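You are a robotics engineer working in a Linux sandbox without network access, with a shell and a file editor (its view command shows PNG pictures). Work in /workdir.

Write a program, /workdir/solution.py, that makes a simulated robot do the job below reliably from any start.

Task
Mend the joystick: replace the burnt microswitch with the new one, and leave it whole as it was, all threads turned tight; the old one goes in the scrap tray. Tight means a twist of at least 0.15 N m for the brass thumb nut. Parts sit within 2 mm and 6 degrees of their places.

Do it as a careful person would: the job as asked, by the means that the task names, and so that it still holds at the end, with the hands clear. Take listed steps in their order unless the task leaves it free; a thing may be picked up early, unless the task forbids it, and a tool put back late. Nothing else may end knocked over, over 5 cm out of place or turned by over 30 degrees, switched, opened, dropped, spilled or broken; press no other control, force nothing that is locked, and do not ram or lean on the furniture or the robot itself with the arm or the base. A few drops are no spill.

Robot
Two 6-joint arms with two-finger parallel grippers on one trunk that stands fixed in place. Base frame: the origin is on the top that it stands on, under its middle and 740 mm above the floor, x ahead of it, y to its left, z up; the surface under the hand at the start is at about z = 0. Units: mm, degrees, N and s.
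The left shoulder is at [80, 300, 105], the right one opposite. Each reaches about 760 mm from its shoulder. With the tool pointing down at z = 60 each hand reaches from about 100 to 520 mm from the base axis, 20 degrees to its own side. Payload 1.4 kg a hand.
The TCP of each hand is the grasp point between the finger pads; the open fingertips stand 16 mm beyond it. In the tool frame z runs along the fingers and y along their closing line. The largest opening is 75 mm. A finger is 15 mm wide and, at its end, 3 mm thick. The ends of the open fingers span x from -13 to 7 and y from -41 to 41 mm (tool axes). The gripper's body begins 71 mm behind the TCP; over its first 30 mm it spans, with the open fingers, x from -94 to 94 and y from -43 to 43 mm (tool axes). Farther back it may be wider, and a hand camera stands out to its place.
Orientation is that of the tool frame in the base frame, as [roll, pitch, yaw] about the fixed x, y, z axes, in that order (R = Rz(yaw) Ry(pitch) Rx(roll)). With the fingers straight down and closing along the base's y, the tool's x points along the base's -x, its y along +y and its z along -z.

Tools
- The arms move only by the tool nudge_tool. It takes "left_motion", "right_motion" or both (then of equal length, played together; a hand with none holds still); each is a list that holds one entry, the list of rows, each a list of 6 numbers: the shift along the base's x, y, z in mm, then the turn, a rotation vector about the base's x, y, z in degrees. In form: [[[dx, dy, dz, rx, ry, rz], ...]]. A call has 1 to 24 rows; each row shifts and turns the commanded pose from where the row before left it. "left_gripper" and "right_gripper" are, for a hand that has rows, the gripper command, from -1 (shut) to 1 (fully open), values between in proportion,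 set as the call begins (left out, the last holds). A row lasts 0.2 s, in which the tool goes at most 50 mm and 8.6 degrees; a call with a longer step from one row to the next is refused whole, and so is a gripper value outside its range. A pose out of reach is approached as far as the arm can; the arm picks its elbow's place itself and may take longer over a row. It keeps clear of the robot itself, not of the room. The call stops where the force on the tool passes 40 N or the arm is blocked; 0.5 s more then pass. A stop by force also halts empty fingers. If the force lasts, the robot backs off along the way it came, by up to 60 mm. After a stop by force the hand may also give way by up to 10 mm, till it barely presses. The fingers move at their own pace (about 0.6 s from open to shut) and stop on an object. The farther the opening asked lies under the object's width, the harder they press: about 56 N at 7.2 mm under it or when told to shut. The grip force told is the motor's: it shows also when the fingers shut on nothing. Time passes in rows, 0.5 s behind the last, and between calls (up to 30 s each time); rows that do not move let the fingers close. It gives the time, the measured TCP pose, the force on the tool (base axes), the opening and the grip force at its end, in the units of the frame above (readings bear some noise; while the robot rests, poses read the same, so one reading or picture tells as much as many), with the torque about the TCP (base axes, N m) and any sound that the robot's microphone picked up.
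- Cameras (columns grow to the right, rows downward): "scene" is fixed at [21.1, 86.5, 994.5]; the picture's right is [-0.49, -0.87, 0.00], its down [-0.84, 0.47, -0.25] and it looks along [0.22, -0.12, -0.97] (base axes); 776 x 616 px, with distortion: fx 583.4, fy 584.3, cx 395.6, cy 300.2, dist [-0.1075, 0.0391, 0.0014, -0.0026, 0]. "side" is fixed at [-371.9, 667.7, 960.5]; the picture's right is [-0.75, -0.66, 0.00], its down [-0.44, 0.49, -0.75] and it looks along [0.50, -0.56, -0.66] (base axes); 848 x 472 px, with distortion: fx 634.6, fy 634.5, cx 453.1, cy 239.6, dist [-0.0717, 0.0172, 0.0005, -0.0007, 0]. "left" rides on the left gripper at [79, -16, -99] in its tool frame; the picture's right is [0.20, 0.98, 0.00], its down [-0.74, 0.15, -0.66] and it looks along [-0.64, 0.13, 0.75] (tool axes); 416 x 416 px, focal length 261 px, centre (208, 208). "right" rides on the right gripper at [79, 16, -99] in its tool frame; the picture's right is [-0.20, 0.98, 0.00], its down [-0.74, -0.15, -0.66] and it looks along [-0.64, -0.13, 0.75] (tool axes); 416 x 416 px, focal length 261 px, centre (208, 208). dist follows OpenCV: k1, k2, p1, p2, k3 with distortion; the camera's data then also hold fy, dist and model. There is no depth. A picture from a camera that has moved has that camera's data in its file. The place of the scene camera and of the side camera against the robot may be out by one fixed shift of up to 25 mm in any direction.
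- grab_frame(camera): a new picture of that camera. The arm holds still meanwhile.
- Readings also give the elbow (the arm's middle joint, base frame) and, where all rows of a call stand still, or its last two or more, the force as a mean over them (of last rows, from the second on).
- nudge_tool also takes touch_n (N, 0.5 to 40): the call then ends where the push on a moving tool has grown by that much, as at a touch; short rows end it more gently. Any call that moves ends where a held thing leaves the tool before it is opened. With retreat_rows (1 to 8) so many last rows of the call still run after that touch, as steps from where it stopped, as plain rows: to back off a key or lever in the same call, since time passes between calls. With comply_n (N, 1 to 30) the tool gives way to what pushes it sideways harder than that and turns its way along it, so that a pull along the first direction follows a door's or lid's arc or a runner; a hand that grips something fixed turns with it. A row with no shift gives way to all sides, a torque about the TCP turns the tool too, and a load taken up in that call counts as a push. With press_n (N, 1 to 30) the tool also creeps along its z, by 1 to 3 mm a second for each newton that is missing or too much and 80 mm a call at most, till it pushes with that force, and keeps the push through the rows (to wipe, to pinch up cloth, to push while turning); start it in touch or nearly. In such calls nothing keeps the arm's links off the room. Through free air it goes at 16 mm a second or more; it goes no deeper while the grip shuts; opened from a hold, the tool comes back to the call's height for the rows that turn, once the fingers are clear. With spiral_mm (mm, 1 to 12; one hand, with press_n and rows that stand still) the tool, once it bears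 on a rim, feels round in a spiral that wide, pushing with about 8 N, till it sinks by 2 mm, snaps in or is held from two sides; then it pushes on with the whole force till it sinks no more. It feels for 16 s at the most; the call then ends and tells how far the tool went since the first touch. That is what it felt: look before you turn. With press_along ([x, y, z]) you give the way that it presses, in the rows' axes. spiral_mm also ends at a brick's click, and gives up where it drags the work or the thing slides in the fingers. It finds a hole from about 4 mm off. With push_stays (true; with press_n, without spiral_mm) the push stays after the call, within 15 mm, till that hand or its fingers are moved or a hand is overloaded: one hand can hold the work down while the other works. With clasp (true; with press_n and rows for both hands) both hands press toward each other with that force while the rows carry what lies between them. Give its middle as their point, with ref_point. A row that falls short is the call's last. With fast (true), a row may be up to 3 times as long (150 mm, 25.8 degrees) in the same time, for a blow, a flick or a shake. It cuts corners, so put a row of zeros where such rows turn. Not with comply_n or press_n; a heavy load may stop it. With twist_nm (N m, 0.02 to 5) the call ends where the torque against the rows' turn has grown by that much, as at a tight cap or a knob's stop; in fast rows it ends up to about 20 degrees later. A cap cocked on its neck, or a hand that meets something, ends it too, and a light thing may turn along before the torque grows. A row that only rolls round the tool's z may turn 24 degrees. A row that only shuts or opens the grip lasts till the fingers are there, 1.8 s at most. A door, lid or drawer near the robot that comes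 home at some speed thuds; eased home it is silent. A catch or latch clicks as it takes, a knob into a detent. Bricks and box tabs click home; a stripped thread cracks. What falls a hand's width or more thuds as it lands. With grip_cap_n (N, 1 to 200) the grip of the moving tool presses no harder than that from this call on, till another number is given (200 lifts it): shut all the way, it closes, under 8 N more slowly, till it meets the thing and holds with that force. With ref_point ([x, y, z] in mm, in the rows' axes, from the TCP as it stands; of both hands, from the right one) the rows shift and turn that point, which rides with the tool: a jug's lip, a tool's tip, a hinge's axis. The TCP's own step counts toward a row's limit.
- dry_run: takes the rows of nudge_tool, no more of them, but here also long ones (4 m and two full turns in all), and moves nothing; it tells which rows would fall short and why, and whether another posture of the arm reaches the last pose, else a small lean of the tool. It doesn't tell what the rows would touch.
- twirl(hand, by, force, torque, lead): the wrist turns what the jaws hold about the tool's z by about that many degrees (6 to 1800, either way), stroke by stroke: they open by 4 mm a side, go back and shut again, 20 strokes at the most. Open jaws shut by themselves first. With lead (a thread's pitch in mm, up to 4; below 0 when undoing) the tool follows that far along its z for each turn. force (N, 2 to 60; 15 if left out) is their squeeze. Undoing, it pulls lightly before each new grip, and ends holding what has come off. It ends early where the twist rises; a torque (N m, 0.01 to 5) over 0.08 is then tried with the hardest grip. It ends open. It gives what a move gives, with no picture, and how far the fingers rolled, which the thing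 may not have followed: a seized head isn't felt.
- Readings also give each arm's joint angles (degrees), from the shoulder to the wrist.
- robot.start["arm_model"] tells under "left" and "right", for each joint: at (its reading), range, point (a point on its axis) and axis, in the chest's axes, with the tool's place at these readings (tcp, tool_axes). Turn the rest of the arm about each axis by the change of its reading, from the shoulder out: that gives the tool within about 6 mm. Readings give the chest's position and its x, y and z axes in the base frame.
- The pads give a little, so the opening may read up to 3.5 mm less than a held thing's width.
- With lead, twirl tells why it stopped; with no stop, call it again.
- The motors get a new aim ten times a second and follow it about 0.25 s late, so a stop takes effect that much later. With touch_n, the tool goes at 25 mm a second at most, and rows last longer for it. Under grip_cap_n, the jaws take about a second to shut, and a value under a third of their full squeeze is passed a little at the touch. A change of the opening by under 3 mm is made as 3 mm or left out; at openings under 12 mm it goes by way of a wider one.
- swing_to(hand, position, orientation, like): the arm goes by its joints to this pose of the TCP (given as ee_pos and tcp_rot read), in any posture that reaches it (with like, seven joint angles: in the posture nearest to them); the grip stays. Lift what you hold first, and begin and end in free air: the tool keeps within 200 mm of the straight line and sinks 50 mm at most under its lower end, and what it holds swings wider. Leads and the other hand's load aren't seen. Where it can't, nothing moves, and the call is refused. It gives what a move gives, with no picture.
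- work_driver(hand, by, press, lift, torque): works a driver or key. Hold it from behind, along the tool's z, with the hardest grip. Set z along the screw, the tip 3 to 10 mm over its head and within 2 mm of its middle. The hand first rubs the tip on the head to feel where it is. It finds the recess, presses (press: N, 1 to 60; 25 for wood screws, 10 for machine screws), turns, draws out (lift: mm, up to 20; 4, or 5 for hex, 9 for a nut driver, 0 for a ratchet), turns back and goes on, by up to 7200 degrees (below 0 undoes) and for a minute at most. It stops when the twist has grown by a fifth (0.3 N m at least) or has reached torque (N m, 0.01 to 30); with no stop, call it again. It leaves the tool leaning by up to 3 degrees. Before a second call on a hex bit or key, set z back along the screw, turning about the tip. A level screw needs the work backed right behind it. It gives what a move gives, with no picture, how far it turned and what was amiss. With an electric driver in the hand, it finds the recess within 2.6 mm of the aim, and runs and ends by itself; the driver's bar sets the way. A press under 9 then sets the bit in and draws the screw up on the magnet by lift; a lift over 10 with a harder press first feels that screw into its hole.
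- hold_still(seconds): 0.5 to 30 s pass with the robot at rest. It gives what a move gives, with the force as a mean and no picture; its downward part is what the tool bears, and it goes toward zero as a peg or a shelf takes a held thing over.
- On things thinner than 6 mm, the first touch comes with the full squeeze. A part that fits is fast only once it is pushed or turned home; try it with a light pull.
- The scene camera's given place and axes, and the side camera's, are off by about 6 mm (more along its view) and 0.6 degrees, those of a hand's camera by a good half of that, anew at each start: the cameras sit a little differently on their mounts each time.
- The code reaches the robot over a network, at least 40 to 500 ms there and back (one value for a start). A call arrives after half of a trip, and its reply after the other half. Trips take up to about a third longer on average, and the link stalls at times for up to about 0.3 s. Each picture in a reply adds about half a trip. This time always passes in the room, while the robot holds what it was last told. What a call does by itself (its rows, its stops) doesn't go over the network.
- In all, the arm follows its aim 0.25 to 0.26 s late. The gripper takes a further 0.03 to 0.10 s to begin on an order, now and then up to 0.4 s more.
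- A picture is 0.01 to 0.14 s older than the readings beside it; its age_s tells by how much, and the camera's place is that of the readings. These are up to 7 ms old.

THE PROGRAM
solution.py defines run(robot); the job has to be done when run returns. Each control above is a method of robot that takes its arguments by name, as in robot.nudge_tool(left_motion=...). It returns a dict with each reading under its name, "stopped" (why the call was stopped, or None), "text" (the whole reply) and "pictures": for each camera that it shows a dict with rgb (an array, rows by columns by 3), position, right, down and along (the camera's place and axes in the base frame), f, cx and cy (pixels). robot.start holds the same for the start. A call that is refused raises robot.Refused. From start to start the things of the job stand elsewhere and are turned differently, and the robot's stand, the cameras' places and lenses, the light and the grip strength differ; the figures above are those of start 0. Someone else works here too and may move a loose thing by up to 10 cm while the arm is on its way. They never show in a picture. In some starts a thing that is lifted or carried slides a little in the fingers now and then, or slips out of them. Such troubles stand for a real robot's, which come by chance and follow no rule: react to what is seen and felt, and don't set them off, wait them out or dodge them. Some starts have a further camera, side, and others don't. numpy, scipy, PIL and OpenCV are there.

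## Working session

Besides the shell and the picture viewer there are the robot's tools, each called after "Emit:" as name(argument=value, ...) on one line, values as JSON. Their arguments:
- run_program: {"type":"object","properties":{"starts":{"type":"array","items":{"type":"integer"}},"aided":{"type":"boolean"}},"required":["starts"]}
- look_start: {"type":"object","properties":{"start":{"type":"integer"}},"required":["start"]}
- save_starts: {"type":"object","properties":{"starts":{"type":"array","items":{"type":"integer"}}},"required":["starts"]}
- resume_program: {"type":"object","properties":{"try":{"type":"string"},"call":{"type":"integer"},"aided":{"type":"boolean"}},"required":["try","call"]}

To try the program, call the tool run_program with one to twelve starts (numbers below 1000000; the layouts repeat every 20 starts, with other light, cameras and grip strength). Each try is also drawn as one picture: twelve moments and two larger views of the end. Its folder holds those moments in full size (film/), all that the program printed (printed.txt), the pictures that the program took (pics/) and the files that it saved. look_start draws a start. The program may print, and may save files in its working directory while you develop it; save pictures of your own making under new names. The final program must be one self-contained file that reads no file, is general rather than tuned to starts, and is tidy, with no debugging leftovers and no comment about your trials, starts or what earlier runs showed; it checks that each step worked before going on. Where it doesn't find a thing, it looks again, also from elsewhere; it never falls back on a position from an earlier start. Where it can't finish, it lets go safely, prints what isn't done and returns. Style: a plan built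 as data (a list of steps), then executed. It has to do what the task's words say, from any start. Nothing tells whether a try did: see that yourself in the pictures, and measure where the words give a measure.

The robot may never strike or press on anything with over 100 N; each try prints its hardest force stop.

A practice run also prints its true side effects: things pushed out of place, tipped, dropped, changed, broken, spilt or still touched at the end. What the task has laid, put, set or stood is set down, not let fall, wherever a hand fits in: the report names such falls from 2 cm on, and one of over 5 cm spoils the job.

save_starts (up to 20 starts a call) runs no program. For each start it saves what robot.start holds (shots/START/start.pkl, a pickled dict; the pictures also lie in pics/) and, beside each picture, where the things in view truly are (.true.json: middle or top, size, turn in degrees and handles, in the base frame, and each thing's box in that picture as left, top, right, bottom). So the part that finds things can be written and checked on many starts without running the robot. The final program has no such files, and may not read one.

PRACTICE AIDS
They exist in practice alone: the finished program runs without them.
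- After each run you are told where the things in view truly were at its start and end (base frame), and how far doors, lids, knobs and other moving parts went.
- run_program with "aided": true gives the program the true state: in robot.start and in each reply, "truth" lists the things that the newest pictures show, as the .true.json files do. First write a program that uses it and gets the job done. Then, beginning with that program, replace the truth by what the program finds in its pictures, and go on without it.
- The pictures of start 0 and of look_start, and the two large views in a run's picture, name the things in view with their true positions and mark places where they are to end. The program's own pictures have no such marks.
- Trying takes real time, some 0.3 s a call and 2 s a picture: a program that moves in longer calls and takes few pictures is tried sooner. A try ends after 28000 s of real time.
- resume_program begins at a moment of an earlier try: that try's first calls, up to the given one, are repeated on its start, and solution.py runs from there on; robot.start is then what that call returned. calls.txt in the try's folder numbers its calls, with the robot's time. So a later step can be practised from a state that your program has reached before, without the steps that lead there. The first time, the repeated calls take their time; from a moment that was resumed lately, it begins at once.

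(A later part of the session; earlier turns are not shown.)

```bash
cd /workdir; mkdir -p tools out; cat > tools/summ.py <<'E'
import json,pickle,glob
for s in range(20):
    d=pickle.load(open(f'shots/{s}/start.pkl','rb'))
    t=json.load(open(f'shots/{s}/pics/000_scene.true.json'))['things']
    print('==',s,list(d['pictures']),d['left_ee_pos'],d['right_ee_pos'],d['chest position'], d['pictures']['scene']['position'],d['pictures']['scene']['f'],d['pictures']['scene']['rgb'].shape, d['pictures']['left']['f'],d['pictures']['left']['rgb'].shape)
    for x in t:
        if 'centre' in x and 'size' in x and any(k in x['name'] for k in ['switch','board','plate','guard','nut','scrap','joystick']):
            print('   ',x['name'],x['centre'],x['size'],x['yaw'])
    print('    other:',[(x['name'],x.get('centre')) for x in t if not any(k in x['name'] for k in ['switch','board','plate','guard','nut','scrap','joystick'])])
E
python3 tools/summ.py
```

```text
== 0 ['scene', 'right', 'left', 'side'] [396.6, 296.4, 115.3] [397.4, -295.9, 120.4] [-0.0, 0.0, 105.1] [ 21.1  86.5 994.5] 583.4 (616, 776, 3) 260.7 (416, 416, 3)
    microswitch [195.0, 153.0, 15.0] [28.0, 24.0, 10.0] 58.0
    link board [248.0, -10.0, 101.0] [106.0, 56.0, 7.0] -90.0
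    gate plate [248.0, -10.0, 109.0] [106.0, 56.0, 9.0] -90.0
    dust guard [248.0, -10.0, 118.0] [106.0, 56.0, 8.0] -90.0
    brass thumb nut [248.0, 35.0, 128.0] [24.0, 24.0, 13.0] -90.0
    brass thumb nut [248.0, -55.0, 128.0] [24.0, 24.0, 13.0] -90.0
    burnt microswitch [222.0, -10.0, 93.0] [28.0, 24.0, 10.0] 90.0
    scrap tray [240.0, -225.0, 21.0] [90.0, 70.0, 22.0] -90.0
    joystick leaflet [581.0, -85.0, 133.0] [420.0, 193.0, 265.0] -87.0
    joystick kit board [320.0, -10.0, 5.0] [600.0, 260.0, 10.0] -90.0
    arcade joystick [248.0, -10.0, 70.0] [150.0, 100.0, 119.0] -90.0
    other: [('duster', [299.0, 435.0, 23.0]), ('rag tub', [290.0, 435.0, 20.0]), ('fuses case', [667.0, 342.0, 32.0]), ('springs case', [660.0, 510.0, 32.0])]
== 1 ['scene', 'right', 'left', 'side'] [397.1, 295.8, 115.5] [398.1, -296.2, 120.4] [-0.0, -0.0, 104.9] [-412.2 1010.8  500.9] 750.5 (616, 776, 3) 260.7 (416, 416, 3)
    microswitch [83.0, 51.0, 5.0] [28.0, 24.0, 10.0] 141.0
    microswitch [198.0, -34.0, 93.0] [28.0, 24.0, 10.0] 0.0
    link board [198.0, -60.0, 101.0] [106.0, 56.0, 7.0] -90.0
    gate plate [198.0, -60.0, 109.0] [106.0, 56.0, 9.0] -90.0
    dust guard [198.0, -60.0, 118.0] [106.0, 56.0, 8.0] -90.0
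    brass thumb nut [198.0, -15.0, 128.0] [24.0, 24.0, 13.0] -90.0
    brass thumb nut [198.0, -105.0, 128.0] [24.0, 24.0, 13.0] -90.0
    burnt microswitch [172.0, -60.0, 93.0] [28.0, 24.0, 10.0] 90.0
    scrap tray [188.0, -186.0, 21.0] [90.0, 70.0, 22.0] 4.0
    joystick leaflet [564.0, -85.0, 133.0] [420.0, 193.0, 265.0] -90.0
    joystick kit board [270.0, -60.0, 5.0] [600.0, 260.0, 10.0] -90.0
    other: [('duster', [249.0, 385.0, 23.0]), ('rag tub', [240.0, 385.0, 20.0]), ('fuses case', [617.0, 292.0, 32.0]), ('springs case', [610.0, 460.0, 32.0])]
== 2 ['scene', 'right', 'left', 'side'] [397.7, 295.7, 113.0] [397.9, -296.1, 120.3] [0.0, 0.0, 105.0] [-110.9  -17.   982.8] 750.5 (616, 776, 3) 260.7 (416, 416, 3)
    microswitch [83.0, 101.0, 5.0] [28.0, 24.0, 10.0] -78.0
    link board [248.0, 90.0, 101.0] [106.0, 56.0, 7.0] -90.0
    gate plate [248.0, 90.0, 109.0] [106.0, 56.0, 9.0] -90.0
    dust guard [248.0, 90.0, 118.0] [106.0, 56.0, 8.0] -90.0
    brass thumb nut [248.0, 135.0, 128.0] [24.0, 24.0, 13.0] -90.0
    brass thumb nut [248.0, 45.0, 128.0] [24.0, 24.0, 13.0] -90.0
    burnt microswitch [222.0, 90.0, 93.0] [28.0, 24.0, 10.0] 90.0
    joystick kit board [320.0, 90.0, 5.0] [600.0, 260.0, 10.0] -90.0
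    scrap tray [240.0, -125.0, 21.0] [90.0, 70.0, 22.0] -90.0
    arcade joystick [248.0, 90.0, 70.0] [150.0, 100.0, 119.0] -90.0
    joystick leaflet [580.0, 27.0, 133.0] [420.0, 193.0, 265.0] -92.0
    other: [('duster', [299.0, 535.0, 23.0]), ('rag tub', [290.0, 535.0, 20.0]), ('hinges case', [657.0, -415.0, 32.0]), ('fuses case', [667.0, 442.0, 32.0])]
== 3 ['scene', 'right', 'left', 'side'] [397.7, 296.8, 111.3] [395.1, -295.8, 122.9] [-0.0, -0.3, 105.1] [-456.7 1009.9  370.5] 750.5 (616, 776, 3) 260.7 (416, 416, 3)
    microswitch [93.0, 33.0, 5.0] [28.0, 24.0, 10.0] 76.0
    microswitch [198.0, 16.0, 93.0] [28.0, 24.0, 10.0] 0.0
    link board [198.0, -10.0, 101.0] [106.0, 56.0, 7.0] -90.0
    gate plate [198.0, -10.0, 109.0] [106.0, 56.0, 9.0] -90.0
    dust guard [198.0, -10.0, 118.0] [106.0, 56.0, 8.0] -90.0
    brass thumb nut [198.0, 35.0, 128.0] [24.0, 24.0, 13.0] -90.0
    brass thumb nut [198.0, -55.0, 128.0] [24.0, 24.0, 13.0] -90.0
    burnt microswitch [172.0, -10.0, 93.0] [28.0, 24.0, 10.0] 90.0
    joystick leaflet [530.0, -87.0, 133.0] [420.0, 193.0, 265.0] -87.0
    scrap tray [200.0, -151.0, 21.0] [90.0, 70.0, 22.0] -71.0
    other: [('duster', [249.0, 435.0, 23.0]), ('rag tub', [240.0, 435.0, 20.0]), ('fuses case', [617.0, 342.0, 32.0]), ('springs case', [610.0, 510.0, 32.0]), ('hinges case', [607.0, -515.0, 32.0])]
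== 4 ['scene', 'right', 'left', 'side'] [398.6, 296.2, 114.0] [398.1, -296.1, 120.2] [-0.1, 0.1, 104.9] [  47.3  189.1 1026.9] 597.9 (616, 776, 3) 260.7 (416, 416, 3)
    microswitch [89.0, 101.0, 5.0] [28.0, 24.0, 10.0] -129.0
    link board [248.0, 90.0, 101.0] [106.0, 56.0, 7.0] -90.0
    gate plate [248.0, 90.0, 109.0] [106.0, 56.0, 9.0] -90.0
    dust guard [248.0, 90.0, 118.0] [106.0, 56.0, 8.0] -90.0
    brass thumb nut [248.0, 135.0, 128.0] [24.0, 24.0, 13.0] -90.0
    brass thumb nut [248.0, 45.0, 128.0] [24.0, 24.0, 13.0] -90.0
    burnt microswitch [222.0, 90.0, 93.0] [28.0, 24.0, 10.0] 90.0
    joystick kit board [320.0, 90.0, 5.0] [600.0, 260.0, 10.0] -90.0
    scrap tray [240.0, -125.0, 21.0] [90.0, 70.0, 22.0] -90.0
    arcade joystick [248.0, 90.0, 70.0] [150.0, 100.0, 119.0] -90.0
    joystick leaflet [613.0, 76.0, 133.0] [420.0, 193.0, 265.0] -90.0
    other: [('duster', [299.0, 535.0, 23.0]), ('rag tub', [290.0, 535.0, 20.0]), ('hinges case', [657.0, -415.0, 32.0]), ('fuses case', [667.0, 442.0, 32.0])]
== 5 ['scene', 'right', 'left', 'side'] [396.2, 295.4, 115.2] [396.8, -296.2, 120.9] [-0.2, 0.0, 105.2] [172.7  86.  981.8] 616.7 (616, 776, 3) 260.7 (416, 416, 3)
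    microswitch [250.0, 203.0, 15.0] [28.0, 24.0, 10.0] -46.0
    microswitch [274.0, 90.0, 93.0] [28.0, 24.0, 10.0] -90.0
    microswitch [248.0, 116.0, 93.0] [28.0, 24.0, 10.0] 0.0
    link board [248.0, 90.0, 101.0] [106.0, 56.0, 7.0] -90.0
    gate plate [248.0, 90.0, 109.0] [106.0, 56.0, 9.0] -90.0
    dust guard [248.0, 90.0, 118.0] [106.0, 56.0, 8.0] -90.0
    brass thumb nut [248.0, 135.0, 128.0] [24.0, 24.0, 13.0] -90.0
    brass thumb nut [248.0, 45.0, 128.0] [24.0, 24.0, 13.0] -90.0
    burnt microswitch [222.0, 90.0, 93.0] [28.0, 24.0, 10.0] 90.0
    joystick kit board [320.0, 90.0, 5.0] [600.0, 260.0, 10.0] -90.0
    scrap tray [240.0, -125.0, 21.0] [90.0, 70.0, 22.0] -90.0
    arcade joystick [248.0, 90.0, 70.0] [150.0, 100.0, 119.0] -90.0
    other: [('duster', [299.0, 535.0, 23.0]), ('rag tub', [290.0, 535.0, 20.0]), ('hinges case', [657.0, -415.0, 32.0])]
== 6 ['scene', 'right', 'left', 'side'] [396.4, 296.2, 115.0] [397.7, -296.4, 120.4] [-0.2, -0.1, 105.0] [-479.9  850.3  611.9] 750.5 (616, 776, 3) 260.7 (416, 416, 3)
    microswitch [137.0, 99.0, 5.0] [28.0, 24.0, 10.0] -165.0
    microswitch [248.0, 116.0, 93.0] [28.0, 24.0, 10.0] 0.0
    link board [248.0, 90.0, 101.0] [106.0, 56.0, 7.0] -90.0
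    gate plate [248.0, 90.0, 109.0] [106.0, 56.0, 9.0] -90.0
    dust guard [248.0, 90.0, 118.0] [106.0, 56.0, 8.0] -90.0
    brass thumb nut [248.0, 135.0, 128.0] [24.0, 24.0, 13.0] -90.0
    brass thumb nut [248.0, 45.0, 128.0] [24.0, 24.0, 13.0] -90.0
    burnt microswitch [222.0, 90.0, 93.0] [28.0, 24.0, 10.0] 90.0
    joystick kit board [320.0, 90.0, 5.0] [600.0, 260.0, 10.0] -90.0
    scrap tray [240.0, -125.0, 21.0] [90.0, 70.0, 22.0] -90.0
    arcade joystick [248.0, 90.0, 70.0] [150.0, 100.0, 119.0] -90.0
    other: [('duster', [299.0, 535.0, 23.0]), ('rag tub', [290.0, 535.0, 20.0]), ('hinges case', [657.0, -415.0, 32.0]), ('fuses case', [667.0, 442.0, 32.0])]
== 7 ['scene', 'right', 'left', 'side'] [397.0, 296.1, 115.3] [398.0, -296.5, 120.6] [0.1, 0.1, 104.9] [ 121.  -150.8  957.2] 577.8 (616, 776, 3) 260.7 (416, 416, 3)
    microswitch [279.0, 169.0, 15.0] [28.0, 24.0, 10.0] 33.0
    microswitch [274.0, -10.0, 93.0] [28.0, 24.0, 10.0] -90.0
    link board [248.0, -10.0, 101.0] [106.0, 56.0, 7.0] -90.0
    gate plate [248.0, -10.0, 109.0] [106.0, 56.0, 9.0] -90.0
    dust guard [248.0, -10.0, 118.0] [106.0, 56.0, 8.0] -90.0
    brass thumb nut [248.0, 35.0, 128.0] [24.0, 24.0, 13.0] -90.0
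    brass thumb nut [248.0, -55.0, 128.0] [24.0, 24.0, 13.0] -90.0
    burnt microswitch [222.0, -10.0, 93.0] [28.0, 24.0, 10.0] 90.0
    scrap tray [240.0, -225.0, 21.0] [90.0, 70.0, 22.0] -90.0
    joystick kit board [320.0, -10.0, 5.0] [600.0, 260.0, 10.0] -90.0
    joystick leaflet [614.0, -44.0, 133.0] [420.0, 193.0, 265.0] -92.0
    arcade joystick [248.0, -10.0, 70.0] [150.0, 100.0, 119.0] -90.0
    other: [('duster', [299.0, 435.0, 23.0]), ('rag tub', [290.0, 435.0, 20.0]), ('fuses case', [667.0, 342.0, 32.0])]
== 8 ['scene', 'right', 'left', 'side'] [398.0, 295.6, 105.1] [399.3, -296.5, 127.5] [0.0, 0.0, 104.9] [-288.4  635.3  414.6] 669.6 (616, 776, 3) 260.7 (416, 416, 3)
    microswitch [111.0, 51.0, 5.0] [28.0, 24.0, 10.0] -58.0
    microswitch [248.0, -34.0, 93.0] [28.0, 24.0, 10.0] 0.0
    link board [248.0, -60.0, 101.0] [106.0, 56.0, 7.0] -90.0
    gate plate [248.0, -60.0, 109.0] [106.0, 56.0, 9.0] -90.0
    dust guard [248.0, -60.0, 118.0] [106.0, 56.0, 8.0] -90.0
    brass thumb nut [248.0, -15.0, 128.0] [24.0, 24.0, 13.0] -90.0
    brass thumb nut [248.0, -105.0, 128.0] [24.0, 24.0, 13.0] -90.0
    burnt microswitch [222.0, -60.0, 93.0] [28.0, 24.0, 10.0] 90.0
    scrap tray [240.0, -275.0, 21.0] [90.0, 70.0, 22.0] -90.0
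    joystick kit board [320.0, -60.0, 5.0] [600.0, 260.0, 10.0] -90.0
    arcade joystick [248.0, -60.0, 70.0] [150.0, 100.0, 119.0] -90.0
    joystick leaflet [587.0, -50.0, 133.0] [420.0, 193.0, 265.0] -88.0
    other: [('duster', [299.0, 385.0, 23.0]), ('rag tub', [290.0, 385.0, 20.0]), ('fuses case', [667.0, 292.0, 32.0])]
== 9 ['scene', 'right', 'left', 'side'] [397.0, 296.3, 115.6] [397.8, -295.9, 120.7] [-0.1, 0.1, 104.9] [ 80.2 116.  971.4] 583.2 (616, 776, 3) 260.7 (416, 416, 3)
    microswitch [173.0, 158.0, 5.0] [28.0, 24.0, 10.0] 97.0
    link board [248.0, -10.0, 101.0] [106.0, 56.0, 7.0] -90.0
    gate plate [248.0, -10.0, 109.0] [106.0, 56.0, 9.0] -90.0
    dust guard [248.0, -10.0, 118.0] [106.0, 56.0, 8.0] -90.0
    brass thumb nut [248.0, 35.0, 128.0] [24.0, 24.0, 13.0] -90.0
    brass thumb nut [248.0, -55.0, 128.0] [24.0, 24.0, 13.0] -90.0
    burnt microswitch [222.0, -10.0, 93.0] [28.0, 24.0, 10.0] 90.0
    scrap tray [240.0, -225.0, 21.0] [90.0, 70.0, 22.0] -90.0
    joystick kit board [320.0, -10.0, 5.0] [600.0, 260.0, 10.0] -90.0
    arcade joystick [248.0, -10.0, 70.0] [150.0, 100.0, 119.0] -90.0
    joystick leaflet [615.0, 16.0, 133.0] [420.0, 193.0, 265.0] -91.0
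    other: [('duster', [299.0, 435.0, 23.0]), ('rag tub', [290.0, 435.0, 20.0]), ('fuses case', [667.0, 342.0, 32.0]), ('springs case', [660.0, 510.0, 32.0])]
== 10 ['scene', 'right', 'left', 'side'] [397.1, 295.4, 111.8] [398.1, -296.0, 121.5] [0.1, -0.0, 105.0] [ -2.6  96.2 940.2] 660.1 (616, 776, 3) 260.7 (416, 416, 3)
    microswitch [279.0, 128.0, 15.0] [28.0, 24.0, 10.0] 99.0
    link board [248.0, -10.0, 101.0] [106.0, 56.0, 7.0] -90.0
    gate plate [248.0, -10.0, 109.0] [106.0, 56.0, 9.0] -90.0
    dust guard [248.0, -10.0, 118.0] [106.0, 56.0, 8.0] -90.0
    brass thumb nut [248.0, 35.0, 128.0] [24.0, 24.0, 13.0] -90.0
    brass thumb nut [248.0, -55.0, 128.0] [24.0, 24.0, 13.0] -90.0
    burnt microswitch [222.0, -10.0, 93.0] [28.0, 24.0, 10.0] 90.0
    scrap tray [240.0, -225.0, 21.0] [90.0, 70.0, 22.0] -90.0
    joystick leaflet [596.0, -49.0, 133.0] [420.0, 193.0, 265.0] -90.0
    joystick kit board [320.0, -10.0, 5.0] [600.0, 260.0, 10.0] -90.0
    arcade joystick [248.0, -10.0, 70.0] [150.0, 100.0, 119.0] -90.0
    other: [('duster', [299.0, 435.0, 23.0]), ('rag tub', [290.0, 435.0, 20.0]), ('fuses case', [667.0, 342.0, 32.0]), ('springs case', [660.0, 510.0, 32.0])]
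== 11 ['scene', 'right', 'left', 'side'] [395.6, 296.3, 115.8] [397.1, -296.1, 121.6] [-0.2, 0.1, 105.1] [-54.9 191.9 978.9] 544.4 (616, 776, 3) 260.7 (416, 416, 3)
    microswitch [61.0, 149.0, 5.0] [28.0, 24.0, 10.0] 72.0
    microswitch [274.0, 90.0, 93.0] [28.0, 24.0, 10.0] -90.0
    link board [248.0, 90.0, 101.0] [106.0, 56.0, 7.0] -90.0
    gate plate [248.0, 90.0, 109.0] [106.0, 56.0, 9.0] -90.0
    dust guard [248.0, 90.0, 118.0] [106.0, 56.0, 8.0] -90.0
    brass thumb nut [248.0, 135.0, 128.0] [24.0, 24.0, 13.0] -90.0
    brass thumb nut [248.0, 45.0, 128.0] [24.0, 24.0, 13.0] -90.0
    burnt microswitch [222.0, 90.0, 93.0] [28.0, 24.0, 10.0] 90.0
    joystick kit board [320.0, 90.0, 5.0] [600.0, 260.0, 10.0] -90.0
    scrap tray [240.0, -125.0, 21.0] [90.0, 70.0, 22.0] -90.0
    arcade joystick [248.0, 90.0, 70.0] [150.0, 100.0, 119.0] -90.0
    joystick leaflet [591.0, 51.0, 133.0] [420.0, 193.0, 265.0] -86.0
    other: [('duster', [299.0, 535.0, 23.0]), ('rag tub', [290.0, 535.0, 20.0]), ('hinges case', [657.0, -415.0, 32.0])]
== 12 ['scene', 'right', 'left', 'side'] [396.2, 296.4, 115.2] [397.1, -295.8, 120.5] [0.1, -0.0, 105.1] [-299.9  677.8  383.1] 680.1 (616, 776, 3) 260.7 (416, 416, 3)
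    microswitch [75.0, 133.0, 5.0] [28.0, 24.0, 10.0] 110.0
    microswitch [198.0, 116.0, 93.0] [28.0, 24.0, 10.0] 0.0
    link board [198.0, 90.0, 101.0] [106.0, 56.0, 7.0] -90.0
    gate plate [198.0, 90.0, 109.0] [106.0, 56.0, 9.0] -90.0
    dust guard [198.0, 90.0, 118.0] [106.0, 56.0, 8.0] -90.0
    brass thumb nut [198.0, 135.0, 128.0] [24.0, 24.0, 13.0] -90.0
    brass thumb nut [198.0, 45.0, 128.0] [24.0, 24.0, 13.0] -90.0
    burnt microswitch [172.0, 90.0, 93.0] [28.0, 24.0, 10.0] 90.0
    joystick kit board [270.0, 90.0, 5.0] [600.0, 260.0, 10.0] -90.0
    joystick leaflet [565.0, 65.0, 133.0] [420.0, 193.0, 265.0] -89.0
    scrap tray [190.0, -125.0, 21.0] [90.0, 70.0, 22.0] -90.0
    arcade joystick [198.0, 90.0, 70.0] [150.0, 100.0, 119.0] -90.0
    other: [('hinges case', [607.0, -415.0, 32.0]), ('fuses case', [617.0, 442.0, 32.0]), ('duster', [249.0, 535.0, 23.0])]
== 13 ['scene', 'right', 'left', 'side'] [395.1, 296.3, 115.0] [397.3, -296.0, 120.6] [-0.2, -0.1, 104.9] [ 102.5   20.1 1014.8] 657.5 (616, 776, 3) 260.7 (416, 416, 3)
    microswitch [115.0, -152.0, 5.0] [28.0, 24.0, 10.0] -144.0
    link board [248.0, -110.0, 101.0] [106.0, 56.0, 7.0] -90.0
    gate plate [248.0, -110.0, 109.0] [106.0, 56.0, 9.0] -90.0
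    dust guard [248.0, -110.0, 118.0] [106.0, 56.0, 8.0] -90.0
    brass thumb nut [248.0, -65.0, 128.0] [24.0, 24.0, 13.0] -90.0
    brass thumb nut [248.0, -155.0, 128.0] [24.0, 24.0, 13.0] -90.0
    burnt microswitch [222.0, -110.0, 93.0] [28.0, 24.0, 10.0] 90.0
    scrap tray [240.0, -325.0, 21.0] [90.0, 70.0, 22.0] -90.0
    joystick kit board [320.0, -110.0, 5.0] [600.0, 260.0, 10.0] -90.0
    arcade joystick [248.0, -110.0, 70.0] [150.0, 100.0, 119.0] -90.0
    joystick leaflet [597.0, -92.0, 133.0] [420.0, 193.0, 265.0] -96.0
    other: [('duster', [299.0, 335.0, 23.0]), ('rag tub', [290.0, 335.0, 20.0]), ('fuses case', [667.0, 242.0, 32.0]), ('springs case', [660.0, 410.0, 32.0])]
== 14 ['scene', 'right', 'left', 'side'] [396.4, 295.5, 115.3] [397.6, -295.3, 120.2] [0.1, 0.0, 104.9] [-365.8  648.4  337.5] 712.6 (616, 776, 3) 260.7 (416, 416, 3)
    microswitch [81.0, 113.0, 5.0] [28.0, 24.0, 10.0] -50.0
    microswitch [248.0, 64.0, 93.0] [28.0, 24.0, 10.0] -180.0
    microswitch [248.0, 116.0, 93.0] [28.0, 24.0, 10.0] 0.0
    link board [248.0, 90.0, 101.0] [106.0, 56.0, 7.0] -90.0
    gate plate [248.0, 90.0, 109.0] [106.0, 56.0, 9.0] -90.0
    dust guard [248.0, 90.0, 118.0] [106.0, 56.0, 8.0] -90.0
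    brass thumb nut [248.0, 135.0, 128.0] [24.0, 24.0, 13.0] -90.0
    brass thumb nut [248.0, 45.0, 128.0] [24.0, 24.0, 13.0] -90.0
    burnt microswitch [222.0, 90.0, 93.0] [28.0, 24.0, 10.0] 90.0
    joystick kit board [320.0, 90.0, 5.0] [600.0, 260.0, 10.0] -90.0
    scrap tray [240.0, -125.0, 21.0] [90.0, 70.0, 22.0] -90.0
    arcade joystick [248.0, 90.0, 70.0] [150.0, 100.0, 119.0] -90.0
    joystick leaflet [612.0, 91.0, 133.0] [420.0, 193.0, 265.0] -87.0
    other: [('duster', [299.0, 535.0, 23.0]), ('rag tub', [290.0, 535.0, 20.0])]
== 15 ['scene', 'right', 'left', 'side'] [397.8, 296.0, 104.8] [397.8, -295.7, 120.0] [-0.2, 0.0, 105.0] [ 106.9  136.  1004.1] 604.0 (616, 776, 3) 260.7 (416, 416, 3)
    microswitch [137.0, 99.0, 5.0] [28.0, 24.0, 10.0] -13.0
    link board [248.0, 90.0, 101.0] [106.0, 56.0, 7.0] -90.0
    gate plate [248.0, 90.0, 109.0] [106.0, 56.0, 9.0] -90.0
    dust guard [248.0, 90.0, 118.0] [106.0, 56.0, 8.0] -90.0
    brass thumb nut [248.0, 135.0, 128.0] [24.0, 24.0, 13.0] -90.0
    brass thumb nut [248.0, 45.0, 128.0] [24.0, 24.0, 13.0] -90.0
    burnt microswitch [222.0, 90.0, 93.0] [28.0, 24.0, 10.0] 90.0
    joystick kit board [320.0, 90.0, 5.0] [600.0, 260.0, 10.0] -90.0
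    scrap tray [240.0, -125.0, 21.0] [90.0, 70.0, 22.0] -90.0
    arcade joystick [248.0, 90.0, 70.0] [150.0, 100.0, 119.0] -90.0
    joystick leaflet [618.0, 47.0, 133.0] [420.0, 193.0, 265.0] -89.0
    other: [('duster', [299.0, 535.0, 23.0]), ('rag tub', [290.0, 535.0, 20.0]), ('hinges case', [657.0, -415.0, 32.0]), ('fuses case', [667.0, 442.0, 32.0])]
== 16 ['scene', 'right', 'left', 'side'] [396.7, 296.4, 109.8] [397.0, -296.7, 120.9] [0.0, -0.0, 104.9] [293.6 -90.8 969.8] 559.1 (616, 776, 3) 260.7 (416, 416, 3)
    microswitch [309.0, 191.0, 15.0] [28.0, 24.0, 10.0] -108.0
    microswitch [274.0, -10.0, 93.0] [28.0, 24.0, 10.0] -90.0
    link board [248.0, -10.0, 101.0] [106.0, 56.0, 7.0] -90.0
    gate plate [248.0, -10.0, 109.0] [106.0, 56.0, 9.0] -90.0
    dust guard [248.0, -10.0, 118.0] [106.0, 56.0, 8.0] -90.0
    brass thumb nut [248.0, 35.0, 128.0] [24.0, 24.0, 13.0] -90.0
    brass thumb nut [248.0, -55.0, 128.0] [24.0, 24.0, 13.0] -90.0
    burnt microswitch [222.0, -10.0, 93.0] [28.0, 24.0, 10.0] 90.0
    scrap tray [240.0, -225.0, 21.0] [90.0, 70.0, 22.0] -90.0
    joystick kit board [320.0, -10.0, 5.0] [600.0, 260.0, 10.0] -90.0
    joystick leaflet [583.0, -30.0, 133.0] [420.0, 193.0, 265.0] -87.0
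    arcade joystick [248.0, -10.0, 70.0] [150.0, 100.0, 119.0] -90.0
    other: [('duster', [299.0, 435.0, 23.0]), ('rag tub', [290.0, 435.0, 20.0]), ('fuses case', [667.0, 342.0, 32.0])]
== 17 ['scene', 'right', 'left', 'side'] [394.7, 296.5, 115.3] [397.8, -296.1, 120.7] [0.0, 0.2, 104.9] [-575.7  749.   459.4] 750.5 (616, 776, 3) 260.7 (416, 416, 3)
    microswitch [212.0, 126.0, 15.0] [28.0, 24.0, 10.0] -17.0
    microswitch [248.0, 16.0, 93.0] [28.0, 24.0, 10.0] 0.0
    link board [248.0, -10.0, 101.0] [106.0, 56.0, 7.0] -90.0
    gate plate [248.0, -10.0, 109.0] [106.0, 56.0, 9.0] -90.0
    dust guard [248.0, -10.0, 118.0] [106.0, 56.0, 8.0] -90.0
    brass thumb nut [248.0, 35.0, 128.0] [24.0, 24.0, 13.0] -90.0
    brass thumb nut [248.0, -55.0, 128.0] [24.0, 24.0, 13.0] -90.0
    burnt microswitch [222.0, -10.0, 93.0] [28.0, 24.0, 10.0] 90.0
    scrap tray [240.0, -225.0, 21.0] [90.0, 70.0, 22.0] -90.0
    joystick kit board [320.0, -10.0, 5.0] [600.0, 260.0, 10.0] -90.0
    arcade joystick [248.0, -10.0, 70.0] [150.0, 100.0, 119.0] -90.0
    joystick leaflet [580.0, 6.0, 133.0] [420.0, 193.0, 265.0] -89.0
    other: [('duster', [299.0, 435.0, 23.0]), ('rag tub', [290.0, 435.0, 20.0]), ('fuses case', [667.0, 342.0, 32.0])]
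== 18 ['scene', 'right', 'left', 'side'] [395.1, 295.8, 121.7] [396.3, -295.7, 124.8] [-0.1, 0.0, 104.9] [-133.3  653.   370. ] 677.4 (616, 776, 3) 260.7 (416, 416, 3)
    microswitch [312.0, 155.0, 15.0] [28.0, 24.0, 10.0] -11.0
    microswitch [248.0, 16.0, 93.0] [28.0, 24.0, 10.0] 0.0
    link board [248.0, -10.0, 101.0] [106.0, 56.0, 7.0] -90.0
    gate plate [248.0, -10.0, 109.0] [106.0, 56.0, 9.0] -90.0
    dust guard [248.0, -10.0, 118.0] [106.0, 56.0, 8.0] -90.0
    brass thumb nut [248.0, 35.0, 128.0] [24.0, 24.0, 13.0] -90.0
    brass thumb nut [248.0, -55.0, 128.0] [24.0, 24.0, 13.0] -90.0
    burnt microswitch [222.0, -10.0, 93.0] [28.0, 24.0, 10.0] 90.0
    scrap tray [240.0, -225.0, 21.0] [90.0, 70.0, 22.0] -90.0
    joystick leaflet [589.0, -48.0, 133.0] [420.0, 193.0, 265.0] -92.0
    joystick kit board [320.0, -10.0, 5.0] [600.0, 260.0, 10.0] -90.0
    arcade joystick [248.0, -10.0, 70.0] [150.0, 100.0, 119.0] -90.0
    other: [('duster', [299.0, 435.0, 23.0]), ('rag tub', [290.0, 435.0, 20.0]), ('fuses case', [667.0, 342.0, 32.0])]
== 19 ['scene', 'right', 'left', 'side'] [396.1, 295.7, 115.2] [397.8, -295.4, 120.5] [-0.2, 0.1, 104.9] [  93.3   13.4 1006.1] 639.1 (616, 776, 3) 260.7 (416, 416, 3)
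    microswitch [266.0, 129.0, 15.0] [28.0, 24.0, 10.0] 174.0
    link board [248.0, -60.0, 101.0] [106.0, 56.0, 7.0] -90.0
    gate plate [248.0, -60.0, 109.0] [106.0, 56.0, 9.0] -90.0
    dust guard [248.0, -60.0, 118.0] [106.0, 56.0, 8.0] -90.0
    brass thumb nut [248.0, -15.0, 128.0] [24.0, 24.0, 13.0] -90.0
    brass thumb nut [248.0, -105.0, 128.0] [24.0, 24.0, 13.0] -90.0
    burnt microswitch [222.0, -60.0, 93.0] [28.0, 24.0, 10.0] 90.0
    scrap tray [240.0, -275.0, 21.0] [90.0, 70.0, 22.0] -90.0
    joystick leaflet [601.0, -136.0, 133.0] [420.0, 193.0, 265.0] -94.0
    joystick kit board [320.0, -60.0, 5.0] [600.0, 260.0, 10.0] -90.0
    arcade joystick [248.0, -60.0, 70.0] [150.0, 100.0, 119.0] -90.0
    other: [('duster', [299.0, 385.0, 23.0]), ('rag tub', [290.0, 385.0, 20.0]), ('fuses case', [667.0, 292.0, 32.0]), ('springs case', [660.0, 460.0, 32.0])]
```

```bash
cd /workdir; cat > tools/m1.py <<'E'
import pickle,numpy as np,cv2
from PIL import Image
for g in range(4):
    ims=[]
    for s in range(g*6,min(20,g*6+6)):
        d=pickle.load(open(f'shots/{s}/start.pkl','rb'))
        im=d['pictures']['scene']['rgb'].copy()
        c=np.zeros((620,780,3),np.uint8); h,w=im.shape[:2]
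        sc=min(620/h,780/w); im=cv2.resize(im,None,fx=sc,fy=sc)
        c[:im.shape[0],:im.shape[1]]=im[:620,:780]
        cv2.putText(c,str(s),(10,30),0,1,(255,0,0),2)
        ims.append(c)
    while len(ims)<6: ims.append(ims[0]*0)
    Image.fromarray(np.vstack([np.hstack(ims[:3]),np.hstack(ims[3:])])).save(f'out/scenes{g}.png')
E
python3 tools/m1.py
```

```text
(no output)
```

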